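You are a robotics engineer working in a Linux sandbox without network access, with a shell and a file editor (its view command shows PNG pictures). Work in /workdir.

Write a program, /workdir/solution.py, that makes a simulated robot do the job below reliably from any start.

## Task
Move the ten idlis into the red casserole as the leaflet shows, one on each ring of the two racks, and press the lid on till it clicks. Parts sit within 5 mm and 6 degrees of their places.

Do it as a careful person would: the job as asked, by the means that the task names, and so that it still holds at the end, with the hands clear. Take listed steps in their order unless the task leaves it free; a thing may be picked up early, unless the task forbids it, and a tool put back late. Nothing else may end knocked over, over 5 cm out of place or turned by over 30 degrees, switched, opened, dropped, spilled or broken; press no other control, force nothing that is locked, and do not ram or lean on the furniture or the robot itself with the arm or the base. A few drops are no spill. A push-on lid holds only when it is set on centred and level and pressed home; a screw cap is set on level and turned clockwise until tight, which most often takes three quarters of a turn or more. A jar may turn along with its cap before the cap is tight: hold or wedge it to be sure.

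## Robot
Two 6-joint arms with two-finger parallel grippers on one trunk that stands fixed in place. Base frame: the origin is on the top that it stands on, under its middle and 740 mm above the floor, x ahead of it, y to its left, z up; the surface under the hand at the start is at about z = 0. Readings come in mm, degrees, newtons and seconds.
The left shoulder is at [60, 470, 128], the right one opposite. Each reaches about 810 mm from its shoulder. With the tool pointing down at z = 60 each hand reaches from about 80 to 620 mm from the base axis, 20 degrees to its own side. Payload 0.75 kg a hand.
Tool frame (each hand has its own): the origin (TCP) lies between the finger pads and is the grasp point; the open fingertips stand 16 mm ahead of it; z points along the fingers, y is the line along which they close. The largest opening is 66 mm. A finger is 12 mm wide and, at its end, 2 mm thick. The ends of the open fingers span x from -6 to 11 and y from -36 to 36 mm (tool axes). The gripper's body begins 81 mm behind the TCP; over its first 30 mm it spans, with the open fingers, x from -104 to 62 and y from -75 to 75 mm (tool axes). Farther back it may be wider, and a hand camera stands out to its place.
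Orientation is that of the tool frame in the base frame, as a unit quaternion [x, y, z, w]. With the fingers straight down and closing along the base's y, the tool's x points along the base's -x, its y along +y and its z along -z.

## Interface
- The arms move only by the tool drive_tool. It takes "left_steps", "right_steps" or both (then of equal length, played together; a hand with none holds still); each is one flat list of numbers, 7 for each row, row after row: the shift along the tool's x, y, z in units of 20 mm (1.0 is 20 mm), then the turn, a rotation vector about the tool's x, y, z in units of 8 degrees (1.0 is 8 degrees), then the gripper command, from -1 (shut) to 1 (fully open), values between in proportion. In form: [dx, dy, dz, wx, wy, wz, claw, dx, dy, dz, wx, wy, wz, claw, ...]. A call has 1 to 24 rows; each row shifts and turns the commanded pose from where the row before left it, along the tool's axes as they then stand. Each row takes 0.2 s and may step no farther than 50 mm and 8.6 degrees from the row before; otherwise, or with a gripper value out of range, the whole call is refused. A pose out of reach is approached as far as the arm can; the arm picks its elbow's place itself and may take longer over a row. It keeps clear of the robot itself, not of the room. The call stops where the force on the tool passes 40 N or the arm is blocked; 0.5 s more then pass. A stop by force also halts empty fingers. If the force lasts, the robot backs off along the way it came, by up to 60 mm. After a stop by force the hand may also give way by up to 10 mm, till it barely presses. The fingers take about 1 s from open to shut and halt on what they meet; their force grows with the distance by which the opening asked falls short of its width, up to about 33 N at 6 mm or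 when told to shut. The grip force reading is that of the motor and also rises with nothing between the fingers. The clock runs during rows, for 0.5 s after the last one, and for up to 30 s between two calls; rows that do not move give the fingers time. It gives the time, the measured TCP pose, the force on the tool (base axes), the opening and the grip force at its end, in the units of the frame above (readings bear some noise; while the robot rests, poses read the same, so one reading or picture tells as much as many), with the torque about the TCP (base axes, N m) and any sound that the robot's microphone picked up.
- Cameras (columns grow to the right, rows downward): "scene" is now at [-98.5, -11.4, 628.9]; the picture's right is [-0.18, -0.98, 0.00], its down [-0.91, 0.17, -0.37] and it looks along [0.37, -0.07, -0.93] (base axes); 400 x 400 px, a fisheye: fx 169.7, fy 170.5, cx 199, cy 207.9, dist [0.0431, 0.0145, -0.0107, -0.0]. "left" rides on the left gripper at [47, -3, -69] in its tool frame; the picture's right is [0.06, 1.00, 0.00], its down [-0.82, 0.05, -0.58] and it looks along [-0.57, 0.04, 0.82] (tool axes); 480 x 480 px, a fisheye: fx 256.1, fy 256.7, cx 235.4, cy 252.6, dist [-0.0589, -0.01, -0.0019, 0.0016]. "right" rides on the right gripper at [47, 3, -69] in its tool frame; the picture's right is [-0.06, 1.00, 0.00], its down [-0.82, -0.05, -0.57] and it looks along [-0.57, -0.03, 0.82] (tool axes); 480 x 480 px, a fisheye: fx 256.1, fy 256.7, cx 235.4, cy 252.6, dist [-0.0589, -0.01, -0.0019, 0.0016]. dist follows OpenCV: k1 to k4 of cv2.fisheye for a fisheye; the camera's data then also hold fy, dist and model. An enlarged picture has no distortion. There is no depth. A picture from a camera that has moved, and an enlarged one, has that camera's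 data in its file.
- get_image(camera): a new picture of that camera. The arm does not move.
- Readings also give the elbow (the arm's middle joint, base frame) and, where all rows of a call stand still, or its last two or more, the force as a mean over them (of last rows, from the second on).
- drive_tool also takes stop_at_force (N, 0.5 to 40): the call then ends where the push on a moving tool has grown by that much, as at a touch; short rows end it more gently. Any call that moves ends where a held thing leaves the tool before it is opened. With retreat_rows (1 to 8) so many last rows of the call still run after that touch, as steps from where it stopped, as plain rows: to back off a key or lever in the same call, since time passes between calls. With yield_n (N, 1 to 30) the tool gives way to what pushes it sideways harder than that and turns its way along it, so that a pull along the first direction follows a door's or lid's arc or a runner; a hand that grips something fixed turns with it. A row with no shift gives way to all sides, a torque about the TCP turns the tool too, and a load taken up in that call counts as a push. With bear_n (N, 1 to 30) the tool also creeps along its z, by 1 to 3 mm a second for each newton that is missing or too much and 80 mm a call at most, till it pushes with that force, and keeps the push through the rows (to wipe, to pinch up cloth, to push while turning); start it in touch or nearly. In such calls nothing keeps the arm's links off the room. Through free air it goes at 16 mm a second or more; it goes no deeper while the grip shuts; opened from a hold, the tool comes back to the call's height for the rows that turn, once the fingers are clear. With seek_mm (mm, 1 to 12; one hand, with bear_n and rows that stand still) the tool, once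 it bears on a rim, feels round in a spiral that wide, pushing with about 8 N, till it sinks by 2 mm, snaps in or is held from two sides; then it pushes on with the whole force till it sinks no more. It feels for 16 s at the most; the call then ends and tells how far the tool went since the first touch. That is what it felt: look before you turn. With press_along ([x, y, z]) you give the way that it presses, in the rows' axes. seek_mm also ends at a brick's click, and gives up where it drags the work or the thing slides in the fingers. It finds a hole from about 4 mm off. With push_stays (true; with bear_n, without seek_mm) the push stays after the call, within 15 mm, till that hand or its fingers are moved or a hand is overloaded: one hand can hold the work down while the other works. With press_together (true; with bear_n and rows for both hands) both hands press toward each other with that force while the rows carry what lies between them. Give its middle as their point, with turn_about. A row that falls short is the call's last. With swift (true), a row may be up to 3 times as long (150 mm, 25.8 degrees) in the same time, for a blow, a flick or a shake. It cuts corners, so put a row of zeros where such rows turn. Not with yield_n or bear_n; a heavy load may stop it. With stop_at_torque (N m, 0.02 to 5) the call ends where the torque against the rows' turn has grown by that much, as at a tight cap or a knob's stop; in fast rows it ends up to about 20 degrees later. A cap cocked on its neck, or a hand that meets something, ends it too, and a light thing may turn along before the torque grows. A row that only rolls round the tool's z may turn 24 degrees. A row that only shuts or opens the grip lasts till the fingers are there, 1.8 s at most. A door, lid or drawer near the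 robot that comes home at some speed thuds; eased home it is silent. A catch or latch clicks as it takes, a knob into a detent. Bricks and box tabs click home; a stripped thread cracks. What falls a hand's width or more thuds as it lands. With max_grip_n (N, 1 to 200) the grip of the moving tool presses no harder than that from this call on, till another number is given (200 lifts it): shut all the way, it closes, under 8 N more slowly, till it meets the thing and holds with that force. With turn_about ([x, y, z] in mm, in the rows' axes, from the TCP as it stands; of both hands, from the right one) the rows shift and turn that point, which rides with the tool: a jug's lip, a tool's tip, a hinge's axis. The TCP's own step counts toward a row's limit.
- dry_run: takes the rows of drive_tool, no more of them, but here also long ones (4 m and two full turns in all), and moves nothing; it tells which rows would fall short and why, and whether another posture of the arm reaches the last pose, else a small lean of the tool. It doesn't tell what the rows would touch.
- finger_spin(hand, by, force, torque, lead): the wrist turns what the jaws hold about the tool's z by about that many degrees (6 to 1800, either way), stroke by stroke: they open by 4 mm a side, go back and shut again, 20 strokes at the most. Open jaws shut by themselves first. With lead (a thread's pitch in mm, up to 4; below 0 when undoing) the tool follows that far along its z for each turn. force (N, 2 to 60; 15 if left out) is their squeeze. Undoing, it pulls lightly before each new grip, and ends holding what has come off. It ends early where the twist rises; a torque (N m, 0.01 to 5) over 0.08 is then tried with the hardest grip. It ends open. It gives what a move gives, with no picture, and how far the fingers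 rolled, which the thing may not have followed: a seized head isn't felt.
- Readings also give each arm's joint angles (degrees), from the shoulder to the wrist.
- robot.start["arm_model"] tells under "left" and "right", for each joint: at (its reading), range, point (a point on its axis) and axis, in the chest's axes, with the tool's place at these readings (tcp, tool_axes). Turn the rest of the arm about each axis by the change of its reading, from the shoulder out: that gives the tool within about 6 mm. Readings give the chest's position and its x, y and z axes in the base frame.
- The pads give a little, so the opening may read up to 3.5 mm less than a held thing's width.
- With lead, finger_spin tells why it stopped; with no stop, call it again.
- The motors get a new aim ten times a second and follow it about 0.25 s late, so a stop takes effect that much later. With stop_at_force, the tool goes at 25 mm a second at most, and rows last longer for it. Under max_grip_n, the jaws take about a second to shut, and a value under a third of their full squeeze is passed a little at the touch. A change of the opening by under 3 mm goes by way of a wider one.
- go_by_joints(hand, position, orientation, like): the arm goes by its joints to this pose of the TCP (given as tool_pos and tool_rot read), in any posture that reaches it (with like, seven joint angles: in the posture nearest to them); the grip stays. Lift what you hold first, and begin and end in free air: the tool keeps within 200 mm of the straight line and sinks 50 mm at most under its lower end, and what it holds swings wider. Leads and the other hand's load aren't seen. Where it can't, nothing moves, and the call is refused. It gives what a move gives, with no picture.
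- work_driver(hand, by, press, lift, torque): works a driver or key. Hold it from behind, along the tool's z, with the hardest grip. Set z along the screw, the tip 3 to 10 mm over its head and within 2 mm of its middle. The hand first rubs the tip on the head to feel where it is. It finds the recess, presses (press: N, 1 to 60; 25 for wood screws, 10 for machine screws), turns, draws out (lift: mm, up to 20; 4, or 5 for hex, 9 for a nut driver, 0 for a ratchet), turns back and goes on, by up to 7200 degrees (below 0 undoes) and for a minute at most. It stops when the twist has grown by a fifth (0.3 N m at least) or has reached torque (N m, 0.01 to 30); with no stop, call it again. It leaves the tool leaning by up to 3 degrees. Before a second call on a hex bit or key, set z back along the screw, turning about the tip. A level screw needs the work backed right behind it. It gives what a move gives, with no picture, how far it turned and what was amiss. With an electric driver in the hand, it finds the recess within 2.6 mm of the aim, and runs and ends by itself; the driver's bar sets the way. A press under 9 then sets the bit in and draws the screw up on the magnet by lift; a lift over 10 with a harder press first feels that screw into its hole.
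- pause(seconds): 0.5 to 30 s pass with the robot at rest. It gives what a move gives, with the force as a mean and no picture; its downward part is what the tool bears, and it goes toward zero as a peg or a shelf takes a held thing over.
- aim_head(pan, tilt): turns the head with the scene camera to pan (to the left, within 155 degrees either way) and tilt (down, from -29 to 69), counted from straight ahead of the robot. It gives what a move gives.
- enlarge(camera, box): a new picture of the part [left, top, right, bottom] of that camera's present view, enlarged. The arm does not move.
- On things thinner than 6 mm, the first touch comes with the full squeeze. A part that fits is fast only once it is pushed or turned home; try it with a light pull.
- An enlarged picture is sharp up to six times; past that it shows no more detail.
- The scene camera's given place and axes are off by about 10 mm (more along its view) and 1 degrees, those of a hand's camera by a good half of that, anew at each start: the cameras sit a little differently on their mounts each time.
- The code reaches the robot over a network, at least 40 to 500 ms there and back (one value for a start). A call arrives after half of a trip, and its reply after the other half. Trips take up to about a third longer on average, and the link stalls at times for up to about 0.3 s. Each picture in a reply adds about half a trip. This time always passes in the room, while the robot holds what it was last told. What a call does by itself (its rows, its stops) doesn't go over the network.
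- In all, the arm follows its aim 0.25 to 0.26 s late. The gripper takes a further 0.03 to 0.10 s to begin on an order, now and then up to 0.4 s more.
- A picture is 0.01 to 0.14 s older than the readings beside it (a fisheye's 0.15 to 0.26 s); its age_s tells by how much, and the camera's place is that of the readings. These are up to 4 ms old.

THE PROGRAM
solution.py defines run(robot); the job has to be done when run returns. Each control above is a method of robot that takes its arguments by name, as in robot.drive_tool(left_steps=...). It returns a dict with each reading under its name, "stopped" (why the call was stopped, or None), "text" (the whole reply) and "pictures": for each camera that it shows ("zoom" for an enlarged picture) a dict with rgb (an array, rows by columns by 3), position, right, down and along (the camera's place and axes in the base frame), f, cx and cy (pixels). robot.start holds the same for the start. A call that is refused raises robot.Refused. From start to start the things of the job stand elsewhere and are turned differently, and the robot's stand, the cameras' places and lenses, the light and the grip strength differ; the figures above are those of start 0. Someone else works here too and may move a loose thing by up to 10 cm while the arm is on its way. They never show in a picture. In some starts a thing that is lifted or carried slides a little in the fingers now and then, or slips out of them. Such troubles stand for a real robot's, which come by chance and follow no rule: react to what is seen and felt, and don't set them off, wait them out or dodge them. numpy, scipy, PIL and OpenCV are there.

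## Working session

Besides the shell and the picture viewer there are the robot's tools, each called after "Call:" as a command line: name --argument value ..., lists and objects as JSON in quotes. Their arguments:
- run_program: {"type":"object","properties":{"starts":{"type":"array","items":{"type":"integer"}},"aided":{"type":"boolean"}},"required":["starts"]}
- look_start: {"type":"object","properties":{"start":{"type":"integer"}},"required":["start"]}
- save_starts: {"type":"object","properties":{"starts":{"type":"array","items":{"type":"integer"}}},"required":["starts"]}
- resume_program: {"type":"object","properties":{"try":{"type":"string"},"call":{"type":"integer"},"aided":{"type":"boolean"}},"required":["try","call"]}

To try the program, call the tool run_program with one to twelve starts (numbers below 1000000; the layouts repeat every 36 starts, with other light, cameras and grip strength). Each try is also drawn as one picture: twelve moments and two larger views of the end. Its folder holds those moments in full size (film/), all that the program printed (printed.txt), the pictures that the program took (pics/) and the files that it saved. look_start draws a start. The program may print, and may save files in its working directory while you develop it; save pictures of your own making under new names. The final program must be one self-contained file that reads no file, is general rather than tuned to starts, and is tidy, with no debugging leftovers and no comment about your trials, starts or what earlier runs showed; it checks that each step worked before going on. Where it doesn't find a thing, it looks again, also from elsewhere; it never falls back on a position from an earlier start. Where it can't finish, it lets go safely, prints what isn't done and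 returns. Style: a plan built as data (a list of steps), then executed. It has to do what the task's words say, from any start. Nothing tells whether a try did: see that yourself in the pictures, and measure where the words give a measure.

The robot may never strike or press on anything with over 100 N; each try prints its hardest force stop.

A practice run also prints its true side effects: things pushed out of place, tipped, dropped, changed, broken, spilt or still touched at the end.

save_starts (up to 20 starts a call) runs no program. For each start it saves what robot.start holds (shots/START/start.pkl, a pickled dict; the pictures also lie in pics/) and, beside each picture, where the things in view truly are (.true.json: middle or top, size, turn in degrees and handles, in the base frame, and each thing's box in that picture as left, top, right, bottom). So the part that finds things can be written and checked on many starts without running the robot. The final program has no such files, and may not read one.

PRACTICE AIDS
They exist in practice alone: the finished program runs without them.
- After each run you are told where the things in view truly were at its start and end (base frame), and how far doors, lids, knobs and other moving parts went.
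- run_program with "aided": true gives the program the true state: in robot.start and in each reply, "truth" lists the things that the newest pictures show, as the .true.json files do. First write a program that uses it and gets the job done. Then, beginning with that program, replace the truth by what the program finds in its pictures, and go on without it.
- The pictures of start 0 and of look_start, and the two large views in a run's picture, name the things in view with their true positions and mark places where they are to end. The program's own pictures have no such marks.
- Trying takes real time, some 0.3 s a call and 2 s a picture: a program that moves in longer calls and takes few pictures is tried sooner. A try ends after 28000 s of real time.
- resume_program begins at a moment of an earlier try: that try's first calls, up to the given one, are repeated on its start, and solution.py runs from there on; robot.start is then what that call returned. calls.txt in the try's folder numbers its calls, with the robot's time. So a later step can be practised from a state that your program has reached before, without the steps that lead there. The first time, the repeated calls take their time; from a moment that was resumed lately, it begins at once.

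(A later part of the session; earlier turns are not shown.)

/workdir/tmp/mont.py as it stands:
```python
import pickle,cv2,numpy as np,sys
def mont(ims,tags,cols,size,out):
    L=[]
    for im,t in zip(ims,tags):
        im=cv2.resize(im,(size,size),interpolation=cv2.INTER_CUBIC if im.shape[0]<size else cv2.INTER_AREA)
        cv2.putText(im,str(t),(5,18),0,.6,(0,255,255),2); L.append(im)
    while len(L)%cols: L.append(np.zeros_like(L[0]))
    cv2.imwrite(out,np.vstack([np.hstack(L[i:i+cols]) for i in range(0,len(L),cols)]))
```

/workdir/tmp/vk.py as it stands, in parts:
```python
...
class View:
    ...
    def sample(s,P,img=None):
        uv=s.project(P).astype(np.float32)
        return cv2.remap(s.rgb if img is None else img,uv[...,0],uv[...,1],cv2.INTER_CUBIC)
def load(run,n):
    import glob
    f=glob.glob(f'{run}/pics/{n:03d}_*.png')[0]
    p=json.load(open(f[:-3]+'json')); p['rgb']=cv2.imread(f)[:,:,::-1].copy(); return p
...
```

View /workdir/tmp/a.png

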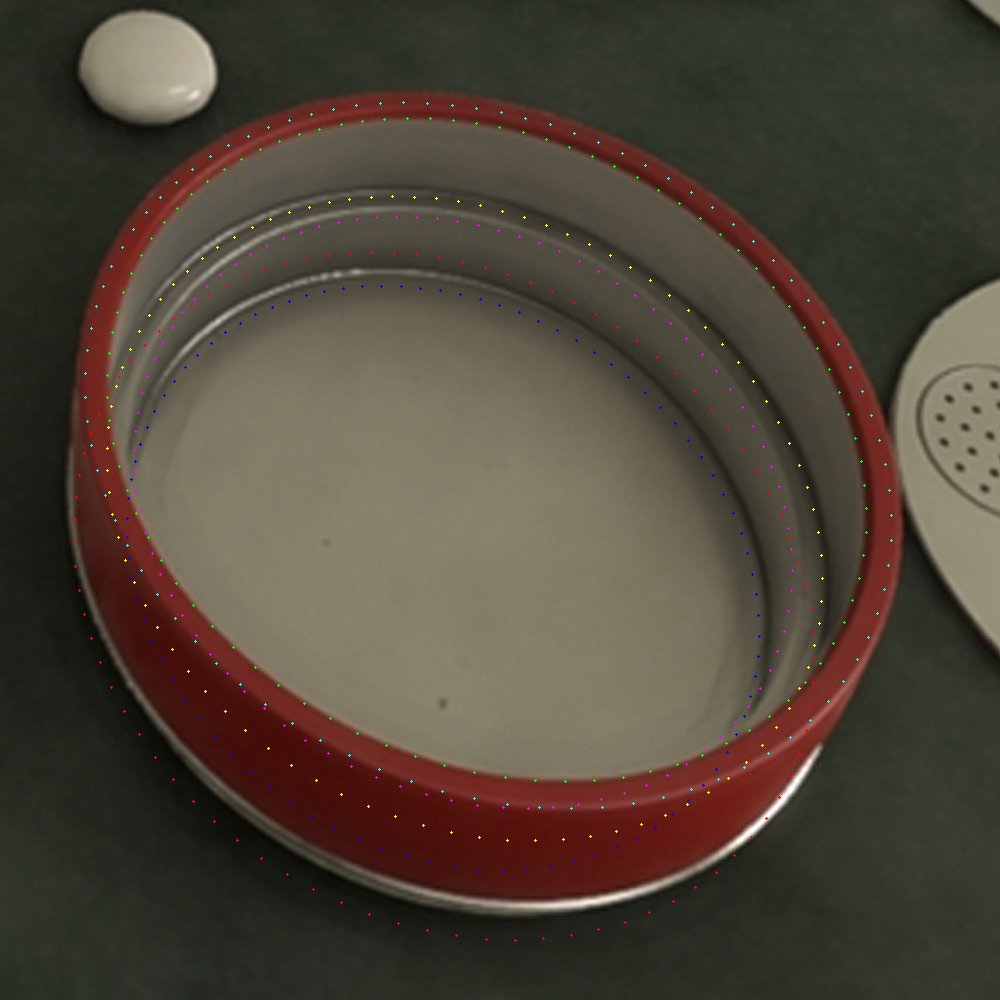

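```bash
cd /workdir; grep -ho '{"name": "leaflet"[^}]*}' shots/{4,13,22,27,32}/pics/*.true.json; cat > solution.py <<'E'
import numpy as np, pickle
from scipy.spatial.transform import Rotation as R

def pose(r, h):
    return np.array(r[h+'_tool_pos'],float), R.from_quat(r[h+'_tool_rot'])

def rows(p0,R0,p1,R1,grip,step=40,ang=8):
    n=int(max(1,np.ceil(np.linalg.norm(p1-p0)/step),np.ceil(np.degrees((R0.inv()*R1).magnitude())/ang)))
    w=(R0.inv()*R1).as_rotvec()/n
    out=[];Rc=R0
    for i in range(n):
        out+=list(Rc.inv().apply((p1-p0)/n)/20)+list(np.degrees(w)/8)+[grip]
        Rc=Rc*R.from_rotvec(w)
    return [float(v) for v in out]
D=R.from_quat([0,1,0,0])
def ori(yaw,pitch): return R.from_euler('z',yaw,degrees=True)*R.from_euler('y',-pitch,degrees=True)*D
def run(robot):
    r=robot.start
    log=[]
    cmd={h:pose(r,h) for h in ('left','right')}
    def show(tag,r,h='right'):
        p,Q=pose(r,h)
        print(tag,'t',r['time'],p,np.degrees((Q*cmd[h][1].inv()).as_rotvec()).round(2),r[h+'_joint angles'],r[h+'_contact_force'],r[h+'_grip_width'],r[h+'_gripper_force'],r['stopped'])
    def pic(tag,cam='right',box=None):
        x=robot.get_image(camera=cam) if box is None else robot.enlarge(camera=cam,box=box)
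        log.append((tag,dict(r),x)); return list(x['pictures'].values())[0]
    def go(p1,Q1=D,g=1,h='right'):
        nonlocal r
        p,Q=cmd[h]; p1=np.array(p1,float)
        rr=rows(p,Q,p1,Q1,g)
        for i in range(0,len(rr),24*7):
            r=robot.drive_tool(**{h+'_steps':rr[i:i+24*7]})
        cmd[h]=(p1,Q1); show('go '+str(p1),r,h)
    def zoom(tag,pic_,cam,P,half):
        p=pic_
        d=np.array(P)-p['position']; x,y,z=d@p['right'],d@p['down'],d@p['along']
        th=np.arctan2(np.hypot(x,y),z); k=p['dist']; td=th*(1+k[0]*th**2+k[1]*th**4+k[2]*th**6+k[3]*th**8)
        u=p['cx']+p['f']*td*x/np.hypot(x,y); v=p['cy']+p['fy']*td*y/np.hypot(x,y)
        pic(tag,cam,[int(u-half),int(v-half),int(u+half),int(v+half)])
    go([250,520,280],h='left')
    r=robot.aim_head(pan=-10,tilt=25)
    for yaw in (-10,80,-100):
        go([480,-90,400],ori(0,0)*R.from_euler('z',0))
        Q=R.from_euler('z',-10,degrees=True)*R.from_euler('y',20,degrees=True)*R.from_euler('z',yaw+10,degrees=True)*D
        go([400,-90,400],Q)
        s=pic(f'scene{yaw}','scene'); zoom(f'grip{yaw}',s,'scene',pose(r,'right')[0]-60*Q.apply([0,0,1]),45)
    go([330,-480,280])
    r=robot.aim_head(pan=0,tilt=55)
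    pic('scene','scene')
    pic('zl','scene',[90,100,210,250])
    pic('zr','scene',[190,100,340,250])
    for z in (200,120,70,45):
        go([185,260,z],ori(-50,0),h='left'); pic(f'idli{z}','left')
    go([185,260,150],ori(-50,0),h='left')
    go([461,414,150],ori(-8,45),h='left')
    go([380,425,50],ori(-8,45),h='left')
    s=pic('side','left'); zoom('sidez',s,'left',[461,414,12],60)
    go([420,420,40],ori(-8,45),h='left')
    s=pic('side2','left'); zoom('side2z',s,'left',[461,414,12],70)
    pickle.dump(log,open('log.pkl','wb'))
E
```

```text
{"name": "leaflet", "centre": [648.0, -149.0, 133.0], "size": [420.0, 193.0, 265.0], "yaw": -89.0, "tilt": 0, "foot_top_z": [0.0, 265.0], "box": [4, 268, 190, 433]}
{"name": "leaflet", "centre": [648.0, -149.0, 133.0], "size": [420.0, 193.0, 265.0], "yaw": -89.0, "tilt": 0, "foot_top_z": [0.0, 265.0], "box": [61, 272, 391, 450]}
{"name": "leaflet", "centre": [648.0, -149.0, 133.0], "size": [420.0, 193.0, 265.0], "yaw": -89.0, "tilt": 0, "foot_top_z": [0.0, 265.0], "box": [139, 164, 225, 235]}
{"name": "leaflet", "centre": [616.0, -61.0, 133.0], "size": [420.0, 193.0, 265.0], "yaw": -94.0, "tilt": 0, "foot_top_z": [0.0, 265.0], "box": [10, 268, 219, 462]}
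{"name": "leaflet", "centre": [616.0, -61.0, 133.0], "size": [420.0, 193.0, 265.0], "yaw": -94.0, "tilt": 0, "foot_top_z": [0.0, 265.0], "box": [56, 261, 406, 452]}
{"name": "leaflet", "centre": [616.0, -61.0, 133.0], "size": [420.0, 193.0, 265.0], "yaw": -94.0, "tilt": 0, "foot_top_z": [0.0, 265.0], "box": [173, 114, 263, 181]}
{"name": "leaflet", "centre": [652.0, -220.0, 133.0], "size": [420.0, 193.0, 265.0], "yaw": -94.0, "tilt": 0, "foot_top_z": [0.0, 265.0], "box": [23, 267, 168, 423]}
{"name": "leaflet", "centre": [652.0, -220.0, 133.0], "size": [420.0, 193.0, 265.0], "yaw": -94.0, "tilt": 0, "foot_top_z": [0.0, 265.0], "box": [19, 273, 281, 464]}
{"name": "leaflet", "centre": [652.0, -220.0, 133.0], "size": [420.0, 193.0, 265.0], "yaw": -94.0, "tilt": 0, "foot_top_z": [0.0, 265.0], "box": [155, 148, 232, 212]}
{"name": "leaflet", "centre": [672.0, -141.0, 133.0], "size": [420.0, 193.0, 265.0], "yaw": -89.0, "tilt": 0, "foot_top_z": [0.0, 265.0], "box": [12, 266, 166, 425]}
{"name": "leaflet", "centre": [672.0, -141.0, 133.0], "size": [420.0, 193.0, 265.0], "yaw": -89.0, "tilt": 0, "foot_top_z": [0.0, 265.0], "box": [42, 278, 363, 461]}
{"name": "leaflet", "centre": [672.0, -141.0, 133.0], "size": [420.0, 193.0, 265.0], "yaw": -89.0, "tilt": 0, "foot_top_z": [0.0, 265.0], "box": [165, 97, 259, 163]}
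{"name": "leaflet", "centre": [644.0, -149.0, 133.0], "size": [420.0, 193.0, 265.0], "yaw": -89.0, "tilt": 0, "foot_top_z": [0.0, 265.0], "box": [32, 274, 219, 439]}
{"name": "leaflet", "centre": [644.0, -149.0, 133.0], "size": [420.0, 193.0, 265.0], "yaw": -89.0, "tilt": 0, "foot_top_z": [0.0, 265.0], "box": [72, 277, 380, 451]}
{"name": "leaflet", "centre": [644.0, -149.0, 133.0], "size": [420.0, 193.0, 265.0], "yaw": -89.0, "tilt": 0, "foot_top_z": [0.0, 265.0], "box": [139, 72, 240, 143]}
```

Call:
run_program --starts '[0]' --aided true

```text
start 0: the program ran to its end; ended at 31 s after 35 calls; force stops 0; side effects: none; picture: runs/006_start0/film.png
truly, at the start (base frame, mm): red casserole middle [307.0, -172.0, 45.0], turned -87.0 degrees; small rack middle [321.0, -433.0, 16.0], turned -96.0 degrees; small idli middle [664.0, 161.0, 12.0], turned 39.0 degrees; small idli middle [334.0, 162.0, 17.0], turned -23.0 degrees; small idli middle [155.0, 151.0, 12.0], turned -45.0 degrees; small idli middle [266.0, 69.0, 17.0], turned 111.0 degrees; small idli middle [185.0, 260.0, 12.0], turned -139.0 degrees; large rack middle [601.0, -535.0, 16.0], turned -152.0 degrees; small idli middle [504.0, 33.0, 12.0], turned 48.0 degrees; small idli middle [644.0, 328.0, 12.0], turned 89.0 degrees; small idli middle [461.0, 414.0, 12.0], turned 58.0 degrees; small idli middle [456.0, 199.0, 17.0], turned 86.0 degrees; small idli middle [506.0, -90.0, 12.0], turned 90.0 degrees; red lid middle [254.0, -700.0, 27.0], turned 95.0 degrees; muslin-lined steamer plate middle [315.0, 105.0, 17.0], turned -90.0 degrees; muslin-lined steamer plate middle [505.0, 235.0, 17.0], turned -90.0 degrees
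truly, at the end (base frame, mm): red casserole middle [307.0, -172.0, 45.0], turned -87.0 degrees; small rack middle [321.0, -433.0, 16.0], turned -96.0 degrees; small idli middle [664.0, 161.0, 12.0], turned 39.0 degrees; small idli middle [334.0, 162.0, 17.0], turned -23.0 degrees; small idli middle [155.0, 151.0, 12.0], turned -45.0 degrees; small idli middle [266.0, 69.0, 17.0], turned 111.0 degrees; small idli middle [185.0, 260.0, 12.0], turned -139.0 degrees; large rack middle [601.0, -535.0, 16.0], turned -152.0 degrees; small idli middle [504.0, 33.0, 12.0], turned 48.0 degrees; small idli middle [644.0, 328.0, 12.0], turned 89.0 degrees; small idli middle [461.0, 414.0, 12.0], turned 58.0 degrees; small idli middle [456.0, 199.0, 17.0], turned 86.0 degrees; small idli middle [506.0, -90.0, 12.0], turned 90.0 degrees; red lid middle [254.0, -700.0, 27.0], turned 95.0 degrees; muslin-lined steamer plate middle [505.0, 235.0, 17.0], turned -90.0 degrees; leaflet middle [667.0, -157.0, 133.0], turned -91.0 degrees
go [250. 520. 280.] t 2.6 [250.7 519.6 274.6] [-0.69  0.46  0.34] [-15.2, -29.4, 0.0, 108.8, 0.6, 101.4, -14.8] [-0.4, -0.4, -2.1] 66.3 0.0 None
go [480. -90. 400.] t 5.6 [ 380.9 -105.1  290.3] [0.11 0.   0.  ] [48.6, 40.9, 0.0, 13.7, 0.1, 125.4, 48.6] [-2.1, -2.2, -0.8] 66.0 0.1 None
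go [400. -90. 400.] t 6.9 [ 307.7 -102.8  280. ] [-0.74  0.41  0.35] [48.6, 29.1, 0.0, 40.3, 19.6, 121.0, 66.9] [7.0, 7.9, 4.6] 66.0 0.2 None
go [480. -90. 400.] t 8.5 [ 381.2 -106.2  289. ] [0.11 0.46 0.34] [48.4, 39.7, 0.0, 16.3, 0.5, 124.3, 48.2] [-3.4, -4.0, -2.8] 66.0 0.1 None
go [400. -90. 400.] t 11.3 [ 304.2 -105.9  285.4] [-0.68  0.35 -0.59] [48.6, 27.7, 0.0, 41.5, 19.6, 120.7, -22.1] [-3.5, -4.3, -4.7] 66.0 0.0 None
go [480. -90. 400.] t 14.4 [ 383.2 -107.7  289.6] [0.23 0.34 0.46] [48.1, 39.7, 0.0, 16.2, 0.5, 124.2, 48.0] [-2.6, -3.7, -1.8] 66.0 0.1 None
go [400. -90. 400.] t 15.4 [ 376.8 -106.5  286.2] [ 13.39 -16.01  91.55] [48.8, 40.5, 0.0, 15.3, 0.4, 125.9, 56.4] [-0.4, -0.9, -0.6] 66.0 0.0 None
go [ 330. -480.  280.] t 16.6 [ 385.1 -108.   284.6] [-0.46  0.8  -4.47] [47.9, 41.2, 0.0, 14.3, 0.4, 125.4, 52.7] [-1.2, -0.8, 0.4] 66.0 0.0 None
go [185. 260. 200.] t 20.7 [180.5 260.9 202. ] [ 0.31 -0.15 -0.05] [60.3, -22.0, 0.0, 117.0, -0.3, 85.1, 10.2] [-1.8, 2.5, -0.9] 66.3 0.1 None
go [185. 260. 120.] t 21.9 [184.2 257.2 124.5] [-0.35 -0.47 -0.05] [60.0, -17.9, 0.0, 128.9, -0.3, 68.5, 10.0] [-0.3, 0.8, 2.3] 66.3 0.0 None
go [185. 260.  70.] t 23.1 [185.6 258.   74. ] [-0.39 -0.57 -0.05] [59.6, -13.0, 0.0, 135.2, -0.3, 57.3, 9.7] [-0.6, -0.4, 1.9] 66.3 0.1 None
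go [185. 260.  45.] t 24.1 [186.4 257.8  48.2] [-0.35 -0.47 -0.05] [59.4, -9.4, 0.0, 137.7, -0.3, 51.2, 9.5] [0.5, -1.1, 1.4] 66.3 0.1 None
go [185. 260. 150.] t 25.5 [185.5 261.5 146.6] [ 0.46 -0.09 -0.05] [59.2, -19.3, 0.0, 125.7, -0.3, 74.0, 9.3] [0.3, -0.5, -2.5] 66.3 0.1 None
go [461. 414. 150.] t 27.7 [456.  415.8 148.4] [-0.48  0.64 -0.03] [7.3, -12.0, 0.0, 130.4, 3.0, 17.3, -3.1] [-3.0, 1.3, -0.1] 66.3 0.1 None
go [380. 425.  50.] t 29.0 [407.1 420.5  81.3] [-0.41  0.38  0.37] [8.1, -11.9, 0.0, 146.5, 5.1, 0.8, -4.5] [3.5, 0.3, 0.1] 66.3 0.0 None
go [420. 420.  40.] t 30.5 [441.4 415.2  71.2] [-0.25  0.63  0.31] [8.2, -3.9, 0.0, 140.4, 4.6, -0.9, -4.1] [-3.5, -0.1, 1.2] 66.3 0.0 None
```

```bash
cd /workdir; python3 -c "
import sys;sys.path.append('tmp')
from mont import *
L=pickle.load(open('runs/006_start0/log.pkl','rb'))
ims=[list(x['pictures'].values())[0]['rgb'][:,:,::-1].copy() for t,r,x in L];T=[t for t,r,x in L]
mont(ims[:9],T[:9],3,480,'tmp/a.png');mont(ims[9:],T[9:],4,400,'tmp/b.png')
"
```

```text
(no output)
```

View /workdir/tmp/a.png

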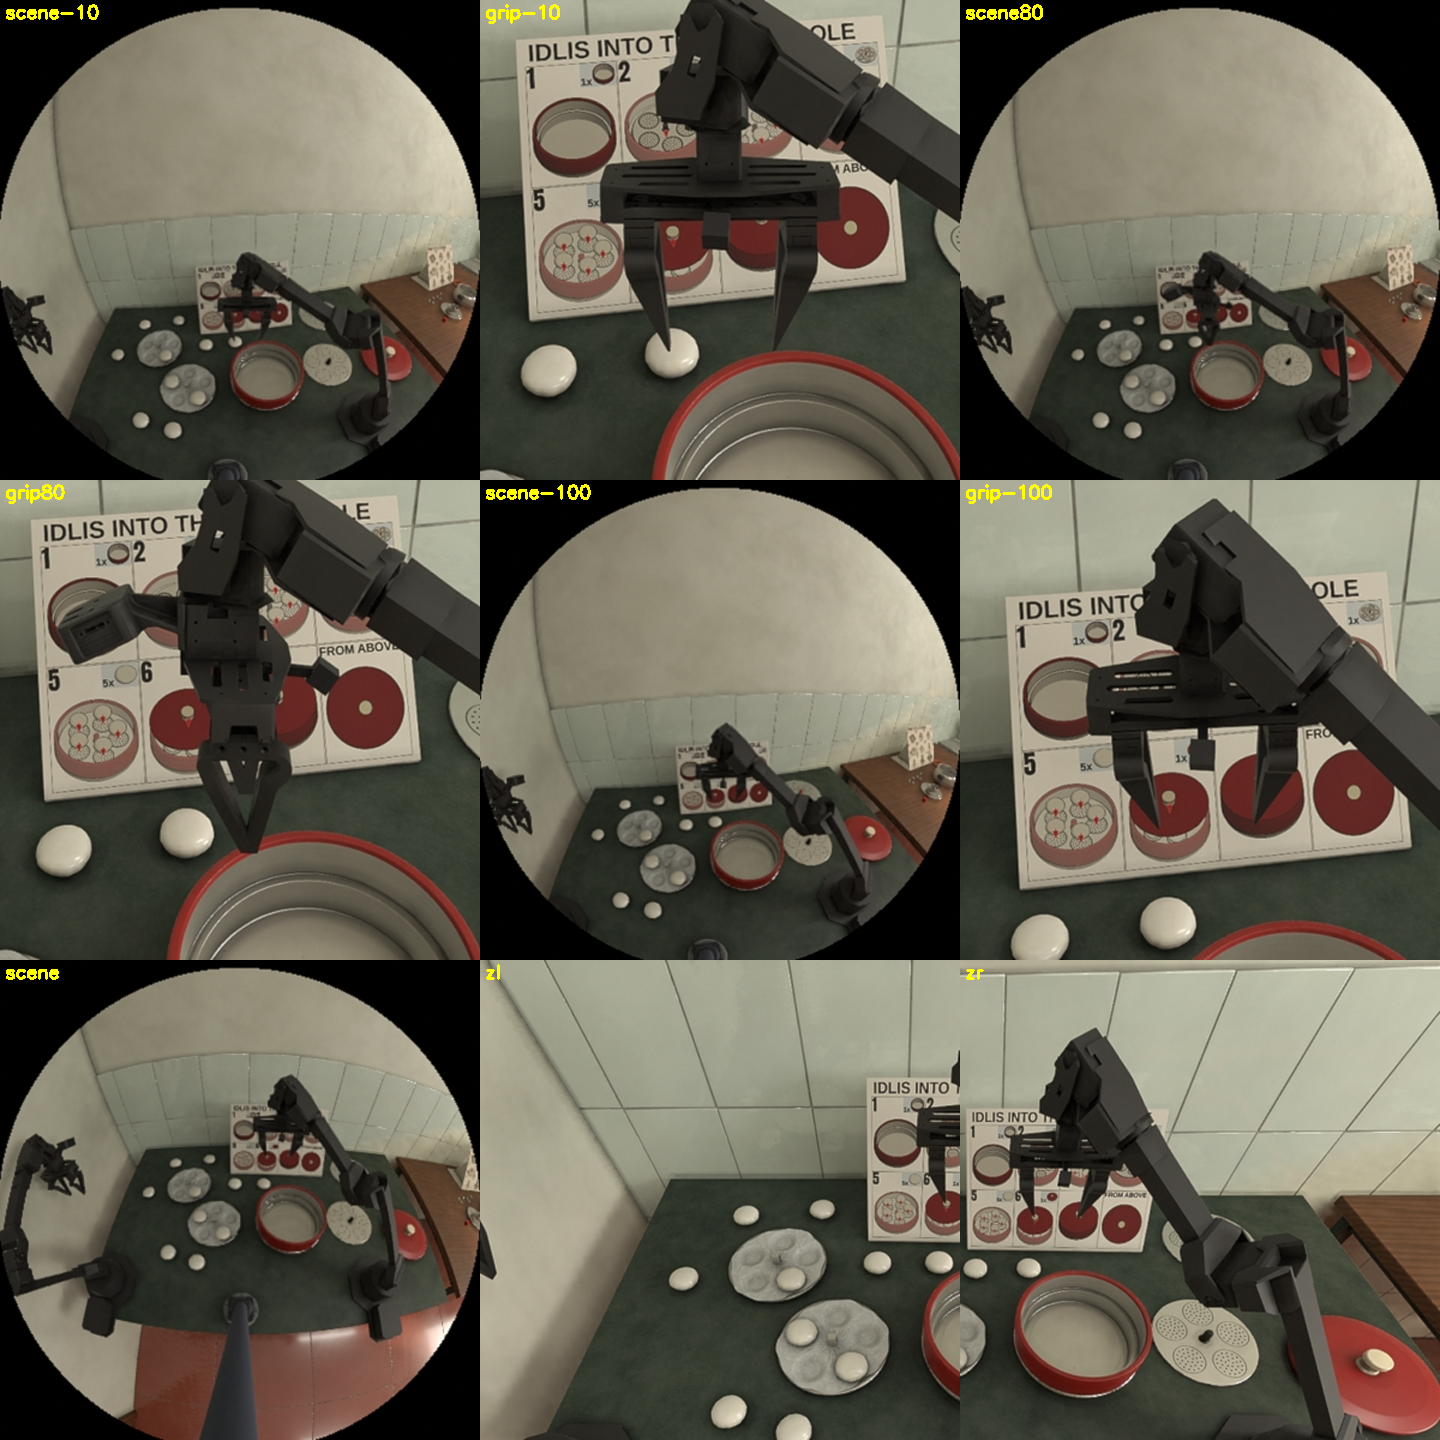

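View /workdir/tmp/b.png

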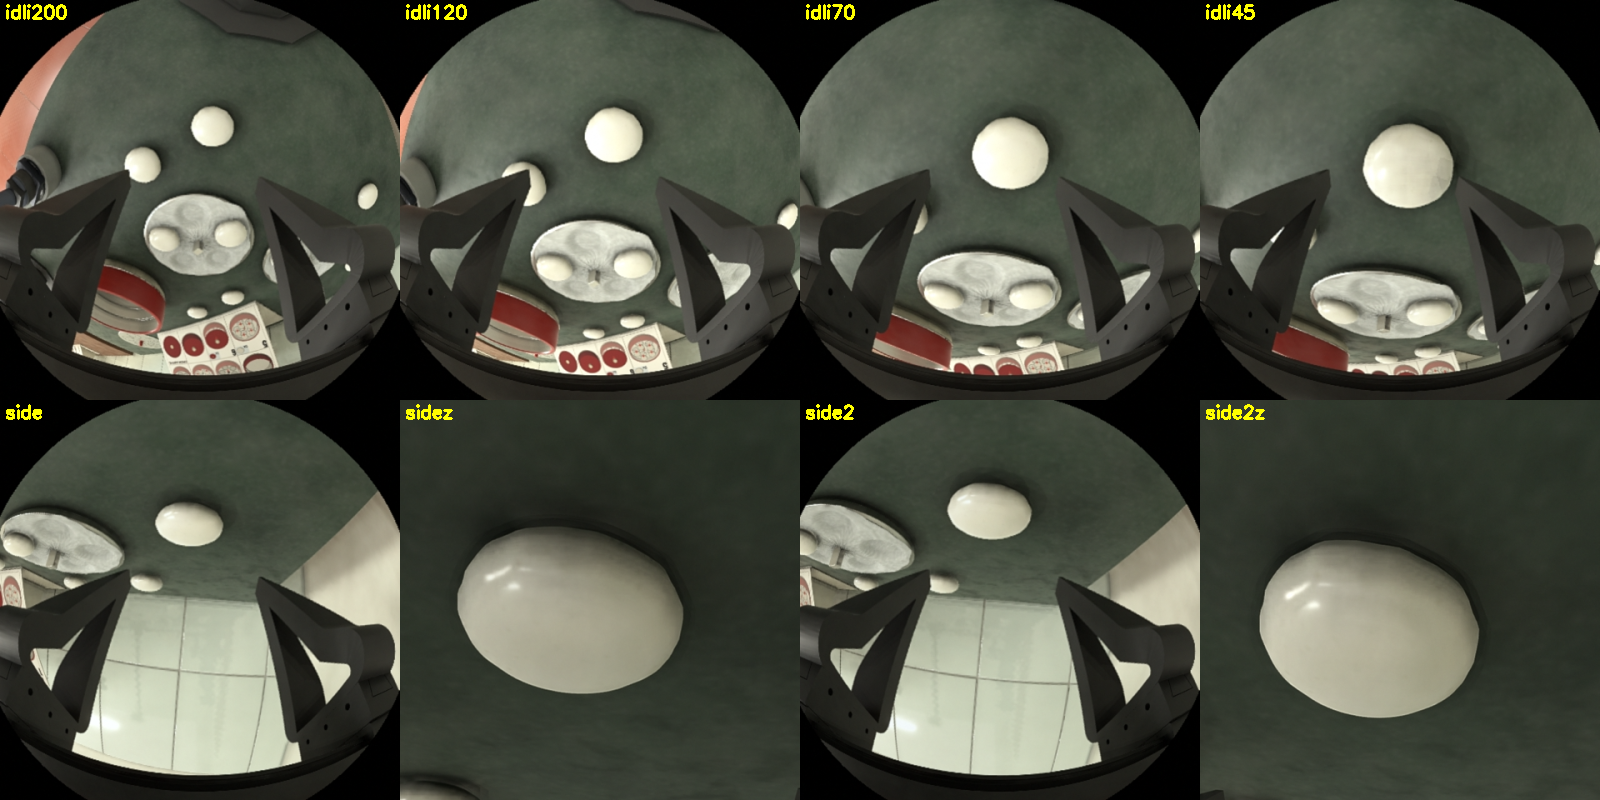

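```bash
cd /workdir; cat > solution.py <<'E'
import numpy as np, pickle
from scipy.spatial.transform import Rotation as R
def pose(r, h):
    return np.array(r[h+'_tool_pos'],float), R.from_quat(r[h+'_tool_rot'])
D=R.from_quat([0,1,0,0])
def ori(yaw,pitch): return R.from_euler('z',yaw,degrees=True)*R.from_euler('y',-pitch,degrees=True)*D
def run(robot):
    r=robot.start
    def dry(h,poses,full=False):
        p,Q=pose(r,h); out=[]
        for p1,Q1 in poses:
            p1=np.array(p1,float)
            out+=list(Q.inv().apply(p1-p)/20)+list(np.degrees((Q.inv()*Q1).as_rotvec())/8)+[1]; p,Q=p1,Q1
        x=robot.dry_run(**{h+'_steps':[float(v) for v in out]})
        print(h,[list(map(int,p)) for p,_ in poses][-1],x if full else x['text'])
    dry('left',[([461,414,150],ori(-8,45)),([380,425,50],ori(-8,45))],True)
    dry('left',[([461,414,150],ori(-8,0))],True)
    for z in (20,120):
      for pitch in (0,-15):
        for yaw in (0,90,180):
            print('z',z,'pitch',pitch,'yaw',yaw)
            dry('left',[([300,470,150],ori(0,0)),([300,470,z],ori(yaw*.9,0))]+[([60+d,470,z],R.from_euler('y',-pitch,degrees=True)*ori(yaw*.9,0)) for d in range(230,90,-10)])
    for pitch in (20,45):
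        print('pitch',pitch)
        dry('left',[([500,470,150],ori(0,pitch))]+[([60+d,470,20],ori(0,pitch)) for d in range(440,220,-10)])
        dry('left',[([500,470,150],ori(0,pitch))]+[([60+d,470,20],ori(0,pitch)) for d in range(620,800,10)])
    print('vertical far')
    dry('left',[([500,470,150],ori(0,0))]+[([60+d,470,20],ori(0,0)) for d in range(550,640,5)])
    for yaw in (0,-45,-90,-135):
        print('mast',yaw)
        dry('left',[([200,60,150],ori(yaw,0))]+[([x,60,20],ori(yaw,0)) for x in range(160,0,-10)])
    for yaw in (0,45,90,135):
        print('mast',yaw)
        dry('right',[([200,-60,150],ori(yaw,0))]+[([x,-60,20],ori(yaw,0)) for x in range(160,0,-10)])
    print('down'); dry('left',[([300,300,z],ori(0,0)) for z in range(40,-60,-10)])
    print('other hand'); dry('left',[([330,y,235],ori(0,0)) for y in range(140,-40,-10)])
E
cat > tmp/m4.py <<'E'
import sys;sys.path.append('tmp')
from vk import *
L={t:(r,x) for t,r,x in pickle.load(open('runs/006_start0/log.pkl','rb'))}
out=[]
for t,ax in (('grip-10',1),('grip80',0)):
    r,x=L[t]; v=View(x['pictures']['zoom']); p=np.array(r['right_tool_pos']); Q=R.from_quat(r['right_tool_rot'])
    a=np.arange(-125,125,1/3); b=np.arange(-230,40,1/3); A,B=np.meshgrid(a,b); P=np.zeros(A.shape+(3,)); P[...,ax]=A; P[...,2]=B
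    im=v.sample(Q.apply(P.reshape(-1,3)).reshape(P.shape)+p)
    im=np.clip(255*(np.maximum(im,0)/200)**.6,0,255).astype(np.uint8)[:,:,::-1].copy()
    for k in range(-120,121,20): cv2.line(im,((k+125)*3,0),((k+125)*3,900),(0,255,255) if k else (0,0,255),1); cv2.putText(im,str(k),((k+125)*3+2,12),0,.4,(255,0,0))
    for k in range(-220,41,20): cv2.line(im,(0,(k+230)*3),(800,(k+230)*3),(0,255,255) if k else (0,0,255),1); cv2.putText(im,str(k),(2,(k+230)*3-2),0,.4,(255,0,0))
    out.append(im); print(Q.inv().apply(v.pos-p))
cv2.imwrite('tmp/a.png',np.hstack(out))
E
python3 tmp/m4.py
```

```text
[ 493.44591152   16.63536854 -260.73163774]
[ -14.71147052  488.92034791 -256.96738321]
```

Call:
run_program --starts '[0]' --aided true

```text
start 0: the program ran to its end; ended at 3 s after 29 calls; force stops 0; side effects: none; picture: runs/007_start0/film.png
truly, at the start (base frame, mm): red casserole middle [307.0, -172.0, 45.0], turned -87.0 degrees; small rack middle [321.0, -433.0, 16.0], turned -96.0 degrees; small idli middle [664.0, 161.0, 12.0], turned 39.0 degrees; small idli middle [334.0, 162.0, 17.0], turned -23.0 degrees; small idli middle [155.0, 151.0, 12.0], turned -45.0 degrees; small idli middle [266.0, 69.0, 17.0], turned 111.0 degrees; small idli middle [185.0, 260.0, 12.0], turned -139.0 degrees; large rack middle [601.0, -535.0, 16.0], turned -152.0 degrees; small idli middle [504.0, 33.0, 12.0], turned 48.0 degrees; small idli middle [644.0, 328.0, 12.0], turned 89.0 degrees; small idli middle [461.0, 414.0, 12.0], turned 58.0 degrees; small idli middle [456.0, 199.0, 17.0], turned 86.0 degrees; small idli middle [506.0, -90.0, 12.0], turned 90.0 degrees; red lid middle [254.0, -700.0, 27.0], turned 95.0 degrees; muslin-lined steamer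 plate middle [315.0, 105.0, 17.0], turned -90.0 degrees; muslin-lined steamer plate middle [505.0, 235.0, 17.0], turned -90.0 degrees
truly, at the end (base frame, mm): red casserole middle [307.0, -172.0, 45.0], turned -87.0 degrees; small rack middle [321.0, -433.0, 16.0], turned -96.0 degrees; small idli middle [664.0, 161.0, 12.0], turned 39.0 degrees; small idli middle [334.0, 162.0, 17.0], turned -23.0 degrees; small idli middle [155.0, 151.0, 12.0], turned -45.0 degrees; small idli middle [266.0, 69.0, 17.0], turned 111.0 degrees; small idli middle [185.0, 260.0, 12.0], turned -139.0 degrees; large rack middle [601.0, -535.0, 16.0], turned -152.0 degrees; small idli middle [504.0, 33.0, 12.0], turned 48.0 degrees; small idli middle [644.0, 328.0, 12.0], turned 89.0 degrees; small idli middle [461.0, 414.0, 12.0], turned 58.0 degrees; small idli middle [456.0, 199.0, 17.0], turned 86.0 degrees; small idli middle [506.0, -90.0, 12.0], turned 90.0 degrees; red lid middle [254.0, -700.0, 27.0], turned 95.0 degrees; muslin-lined steamer plate middle [315.0, 105.0, 17.0], turned -90.0 degrees; muslin-lined steamer plate middle [505.0, 235.0, 17.0], turned -90.0 degrees
and would fall short: row 13, 14, 15, 16, 17, 18, 19 (row 13: joint 2 at its end (1 is at the shoulder); short by 7.0 mm and 0.0 degrees; no clear posture reaches the last pose from here; it does with the tool turned by [0.0, -30.0, 0.0] degrees about the base axes)
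mast 0
left [10, 60, 20] left hand would fall short: row 12, 13, 14, 15, 16, 17 (row 12: the arm would meet the robot's body; short by 7.0 mm and 0.0 degrees; no clear posture reaches the last pose from here)
mast -45
left [10, 60, 20] left hand would fall short: row 10, 11, 12, 13, 14, 15, 16, 17 (row 10: the arm would meet the robot's body; short by 9.0 mm and 0.0 degrees; no clear posture reaches the last pose from here)
mast -90
left [10, 60, 20] left hand would fall short: row 10, 11, 12, 13, 14, 15, 16, 17 (row 10: the arm would meet the robot's body; short by 4.0 mm and 0.0 degrees; no clear posture reaches the last pose from here; it does with the tool turned by [-30.0, 0.0, 0.0] degrees about the base axes)
mast -135
left [10, 60, 20] left hand would fall short: row 9, 10, 11, 12, 13, 14, 15, 16, 17 (row 9: the arm would meet the robot's body; short by 8.0 mm and 0.0 degrees; no clear posture reaches the last pose from here)
mast 0
right [10, -60, 20] right hand would fall short: row 12, 13, 14, 15, 16, 17 (row 12: the arm would meet the robot's body; short by 6.0 mm and 0.0 degrees; no clear posture reaches the last pose from here)
mast 45
right [10, -60, 20] right hand would fall short: row 10, 11, 12, 13, 14, 15, 16, 17 (row 10: the arm would meet the robot's body; short by 7.0 mm and 0.0 degrees; no clear posture reaches the last pose from here)
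mast 90
right [10, -60, 20] right hand would fall short: row 10, 11, 12, 13, 14, 15, 16, 17 (row 10: the arm would meet the robot's body; short by 4.0 mm and 0.0 degrees; no clear posture reaches the last pose from here; it does with the tool turned by [21.0, 21.0, 1.0] degrees about the base axes)
mast 135
right [10, -60, 20] right hand would fall short: row 9, 10, 11, 12, 13, 14, 15, 16, 17 (row 9: the arm would meet the robot's body; short by 8.0 mm and 0.0 degrees; no clear posture reaches the last pose from here)
down
left [300, 300, -50] every row is in reach
other hand
left [330, -30, 235] left hand would fall short: row 13, 14, 15, 16, 17, 18 (row 13: the arm is stretched; short by 3.0 mm and 0.0 degrees; no clear posture reaches the last pose from here; it does with the tool turned by [-30.0, 0.0, 0.0] degrees about the base axes)
```

```bash
cd /workdir; cut -c1-420 runs/007_start0/printed.txt
```

```text
left [380, 425, 50] {'stopped': None, 'text': 'every row is in reach', 'every row is in reach': '', 'truth': [{'name': 'red casserole', 'centre': [307.0, -172.0, 45.0], 'size': [244.0, 244.0, 90.0], 'yaw': -87.0, 'tilt': 0, 'foot_top_z': [0.0, 90.0]}, {'name': 'small rack', 'centre': [321.0, -433.0, 16.0], 'size': [202.0, 201.0, 31.0], 'yaw': -96.0, 'tilt': 0, 'foot_top_z': [0.0, 31.0]}, {'name': 'small idli', 'centr
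left [461, 414, 150] {'stopped': None, 'text': 'every row is in reach', 'every row is in reach': '', 'truth': [{'name': 'red casserole', 'centre': [307.0, -172.0, 45.0], 'size': [244.0, 244.0, 90.0], 'yaw': -87.0, 'tilt': 0, 'foot_top_z': [0.0, 90.0]}, {'name': 'small rack', 'centre': [321.0, -433.0, 16.0], 'size': [202.0, 201.0, 31.0], 'yaw': -96.0, 'tilt': 0, 'foot_top_z': [0.0, 31.0]}, {'name': 'small idli', 'cent
z 20 pitch 0 yaw 0
left [160, 470, 20] left hand would fall short: row 13, 14, 15, 16 (row 13: the arm would meet the robot's body; short by 8.0 mm and 0.0 degrees; no clear posture reaches the last pose from here)
z 20 pitch 0 yaw 90
left [160, 470, 20] left hand would fall short: row 10, 11, 12, 13, 14, 15, 16 (row 10: the arm would meet the robot's body; short by 12.0 mm and 0.0 degrees; no clear posture reaches the last pose from here)
z 20 pitch 0 yaw 180
left [160, 470, 20] left hand would fall short: row 11, 12, 13, 14, 15, 16 (row 11: the arm would meet the robot's body; short by 5.0 mm and 0.0 degrees; no clear posture reaches the last pose from here)
z 20 pitch -15 yaw 0
left [160, 470, 20] left hand would fall short: row 14, 15, 16 (row 14: the arm would meet the robot's body; short by 4.0 mm and 0.0 degrees; no clear posture reaches the last pose from here)
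z 20 pitch -15 yaw 90
left [160, 470, 20] left hand would fall short: row 11, 12, 13, 14, 15, 16 (row 11: the arm would meet the robot's body; short by 6.0 mm and 0.0 degrees; no clear posture reaches the last pose from here)
z 20 pitch -15 yaw 180
left [160, 470, 20] left hand would fall short: row 13, 14, 15, 16 (row 13: the arm would meet the robot's body; short by 4.0 mm and 0.0 degrees; no clear posture reaches the last pose from here)
z 120 pitch 0 yaw 0
left [160, 470, 120] every row is in reach
z 120 pitch 0 yaw 90
left [160, 470, 120] every row is in reach
z 120 pitch 0 yaw 180
left [160, 470, 120] every row is in reach
z 120 pitch -15 yaw 0
left [160, 470, 120] every row is in reach
z 120 pitch -15 yaw 90
left [160, 470, 120] every row is in reach
z 120 pitch -15 yaw 180
left [160, 470, 120] every row is in reach
pitch 20
left [290, 470, 20] every row is in reach
left [850, 470, 20] left hand would fall short: row 8, 9, 10, 11, 12, 13, 14, 15, 16, 17, 18, 19 (row 8: joint 2 at its end (1 is at the shoulder); short by 12.0 mm and 0.0 degrees; no clear posture reaches the last pose from here)
pitch 45
left [290, 470, 20] every row is in reach
left [850, 470, 20] left hand would fall short: row 15, 16, 17, 18, 19 (row 15: joint 2 at its end (1 is at the shoulder); short by 7.0 mm and 0.0 degrees; no clear posture reaches the last pose from here)
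vertical far
left [695, 470, 20] left hand would fall short: row 13, 14, 15, 16, 17, 18, 19 (row 13: joint 2 at its end (1 is at the shoulder); short by 7.0 mm and 0.0 degrees; no clear posture reaches the last pose from here; it does with the tool turned by [0.0, -30.0, 0.0] degrees about the base axes)
mast 0
left [10, 60, 20] left hand would fall short: row 12, 13, 14, 15, 16, 17 (row 12: the arm would meet the robot's body; short by 7.0 mm and 0.0 degrees; no clear posture reaches the last pose from here)
mast -45
left [10, 60, 20] left hand would fall short: row 10, 11, 12, 13, 14, 15, 16, 17 (row 10: the arm would meet the robot's body; short by 9.0 mm and 0.0 degrees; no clear posture reaches the last pose from here)
mast -90
left [10, 60, 20] left hand would fall short: row 10, 11, 12, 13, 14, 15, 16, 17 (row 10: the arm would meet the robot's body; short by 4.0 mm and 0.0 degrees; no clear posture reaches the last pose from here; it does with the tool turned by [-30.0, 0.0, 0.0] degrees about the base axes)
mast -135
left [10, 60, 20] left hand would fall short: row 9, 10, 11, 12, 13, 14, 15, 16, 17 (row 9: the arm would meet the robot's body; short by 8.0 mm and 0.0 degrees; no clear posture reaches the last pose from here)
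mast 0
right [10, -60, 20] right hand would fall short: row 12, 13, 14, 15, 16, 17 (row 12: the arm would meet the robot's body; short by 6.0 mm and 0.0 degrees; no clear posture reaches the last pose from here)
mast 45
right [10, -60, 20] right hand would fall short: row 10, 11, 12, 13, 14, 15, 16, 17 (row 10: the arm would meet the robot's body; short by 7.0 mm and 0.0 degrees; no clear posture reaches the last pose from here)
mast 90
right [10, -60, 20] right hand would fall short: row 10, 11, 12, 13, 14, 15, 16, 17 (row 10: the arm would meet the robot's body; short by 4.0 mm and 0.0 degrees; no clear posture reaches the last pose from here; it does with the tool turned by [21.0, 21.0, 1.0] degrees about the base axes)
mast 135
right [10, -60, 20] right hand would fall short: row 9, 10, 11, 12, 13, 14, 15, 16, 17 (row 9: the arm would meet the robot's body; short by 8.0 mm and 0.0 degrees; no clear posture reaches the last pose from here)
down
left [300, 300, -50] every row is in reach
other hand
left [330, -30, 235] left hand would fall short: row 13, 14, 15, 16, 17, 18 (row 13: the arm is stretched; short by 3.0 mm and 0.0 degrees; no clear posture reaches the last pose from here; it does with the tool turned by [-30.0, 0.0, 0.0] degrees about the base axes)
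```

View /workdir/tmp/a.png

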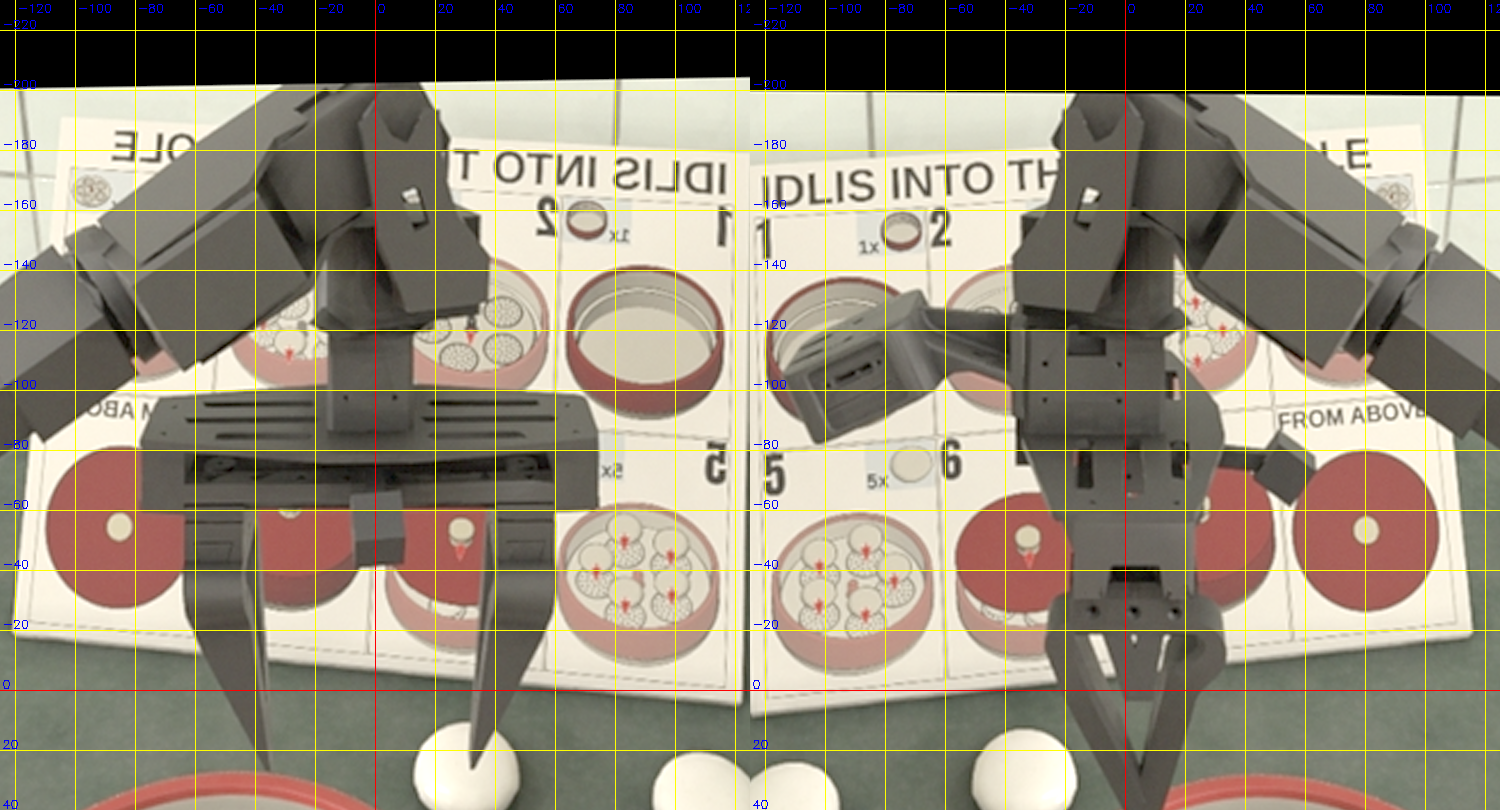

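```bash
mkdir -p /workdir/src; cd /workdir; cat > src/geo.py <<'E'
import cv2
import numpy as np
from scipy import ndimage, optimize, spatial
from scipy.spatial.transform import Rotation


# ---------------------------------------------------------------- geometry

def turn(axis, degrees):
    return Rotation.from_euler(axis, degrees, degrees=True).as_matrix()


def frame(place=(0, 0, 0), axes=np.eye(3)):
    pose = np.eye(4)
    pose[:3, :3], pose[:3, 3] = axes, place
    return pose


def carry(pose, points):
    return np.asarray(points, float) @ pose[:3, :3].T + pose[:3, 3]


def nudged(pose, change):
    """The pose shifted by change[:3] (mm) and turned about its origin by change[3:] (degrees)."""
    spin = cv2.Rodrigues(np.radians(np.asarray(change[3:], float)))[0]
    return frame(pose[:3, 3] + change[:3], spin @ pose[:3, :3])


def change_between(old, new):
    spin = Rotation.from_matrix(new[:3, :3] @ old[:3, :3].T).as_rotvec(degrees=True)
    return np.r_[new[:3, 3] - old[:3, 3], spin]


def circle(radius, z=0.0, count=120):
    angle = np.arange(count) * 2 * np.pi / count
    return np.c_[radius * np.cos(angle), radius * np.sin(angle), np.full(count, float(z))]


def unit(vectors):
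    return vectors / (np.linalg.norm(vectors, axis=-1, keepdims=True) + 1e-12)


def wrap(degrees, period=360):
    return (degrees + period / 2) % period - period / 2


SHOULDER = {"left": np.array([60.0, 470.0, 128.0]), "right": np.array([60.0, -470.0, 128.0])}
UPPER_ARM, UPPER_ARM_SLANT, FOREARM, HAND_LENGTH = 305.9, 11.3, 300.0, 199.7


def tool_axes(yaw, pitch=0.0):
    """Fingers down, then leaning by pitch away from the hand camera, then turned by yaw."""
    return turn("z", yaw) @ turn("y", 180 - pitch)


def joints_for(side, pose):
    wrist = pose[:3, 3] - HAND_LENGTH * pose[:3, 2] - SHOULDER[side]
    span = min(np.linalg.norm(wrist), UPPER_ARM + FOREARM - 1e-3)
    swing = np.degrees(np.arctan2(wrist[1], wrist[0]))
    lean = np.degrees(np.arctan2(np.hypot(*wrist[:2]), wrist[2]))
    upper = lean - np.degrees(np.arccos((UPPER_ARM**2 + span**2 - FOREARM**2) / (2 * UPPER_ARM * span)))
    fore = lean + np.degrees(np.arccos((FOREARM**2 + span**2 - UPPER_ARM**2) / (2 * FOREARM * span)))
    rest = (turn("z", swing) @ turn("y", fore)).T @ pose[:3, :3]
    roll = np.degrees(np.arctan2(rest[1, 2], rest[0, 2]))
    bend = np.degrees(np.arccos(np.clip(rest[2, 2], -1, 1)))
    spin = np.degrees(np.arctan2(rest[2, 1], -rest[2, 0]))
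    lift = upper - UPPER_ARM_SLANT
    return np.array([swing, lift, fore - lift, roll, bend, spin])


def pose_for(side, joints):
    swing, lift, elbow, roll, bend, spin = joints
    upper = turn("z", swing) @ turn("y", lift + UPPER_ARM_SLANT)
    fore = turn("z", swing) @ turn("y", lift + elbow)
    axes = fore @ turn("z", roll) @ turn("y", bend) @ turn("z", spin)
    place = SHOULDER[side] + UPPER_ARM * upper[:, 2] + FOREARM * fore[:, 2] + HAND_LENGTH * axes[:, 2]
    return frame(place, axes)
E
cat > tmp/exp_main.py <<'E'
import pickle
def run(robot):
    r=robot.start; log=[]; rng=np.random.default_rng(0)
    def meas(r,h): return frame(r[h+'_tool_pos'],Rotation.from_quat(r[h+'_tool_rot']).as_matrix())
    cmd={h:meas(r,h) for h in SHOULDER}
    T={t['name']:t for t in r['truth']}
    def go(h,P,g=1):
        nonlocal r
        q0,q1=joints_for(h,cmd[h]),joints_for(h,P); p0=cmd[h]
        n=1
        while True:
            path=[pose_for(h,q0+(q1-q0)*k/n) for k in range(n+1)]
            for k in range(n+1): path[k][:3,3]=p0[:3,3]+(P[:3,3]-p0[:3,3])*k/n
            ch=np.array([change_between(a,b) for a,b in zip(path,path[1:])])
            if np.linalg.norm(ch[:,:3],axis=1).max()<40 and np.linalg.norm(ch[:,3:],axis=1).max()<8.4: break
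            n+=1
        rows=[[*(a[:3,:3].T@c[:3]/20),*(a[:3,:3].T@c[3:]/8),g] for a,c in zip(path,ch)]+[[0]*6+[g]]
        for i in range(0,len(rows),24):
            r=robot.drive_tool(**{h+'_steps':[float(v) for row in rows[i:i+24] for v in row]})
            odd=[k for k in r if not k.startswith(('left_','right_','chest','head','time','text','truth','pictures','stopped')) and 'allow' not in k]
            if odd or r['stopped']: print('ODD',r['stopped'],[(k,r[k]) for k in odd])
        cmd[h]=P
        log.append(dict(kind='go',h=h,cmd=P,meas=meas(r,h),q=r[h+'_joint angles'],F=r[h+'_contact_force']))
    def pic(h,name):
        x=robot.get_image(camera=h)
        log.append(dict(kind='pic',h=h,name=name,true=T[name],pic=x['pictures'][h],meas=meas(r,h),cmd=cmd[h]))
    for name,n in (('small rack',12),('large rack',6)):
        c=np.array(T[name]['centre']); az=np.degrees(np.arctan2(c[1]+470,c[0]-60))
        go('right',frame([c[0]-20,c[1],190],tool_axes(az,10)))
        for k in range(n):
            yaw=az+rng.uniform(-150,150) if name[0]=='s' else az+rng.uniform(-60,60)
            pitch=rng.uniform(0,20) if name[0]=='s' else rng.uniform(10,25)
            p=c+[*rng.uniform(-25,25,2),0]; p[2]=rng.uniform(130,170)
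            go('right',frame(p,tool_axes(yaw,pitch))); pic('right',name)
            if k%3==0:
                go('right',frame(p-[0,0,50],tool_axes(yaw,pitch))); pic('right',name)
                for j in range(3):
                    go('right',nudged(cmd['right'],np.r_[rng.uniform(-8,8,3),0,0,0])); pic('right',name)
                go('right',frame(p,tool_axes(yaw,pitch)))
    pickle.dump(log,open('log.pkl','wb'))
E
cat src/geo.py tmp/exp_main.py > solution.py
```

```text
(no output)
```

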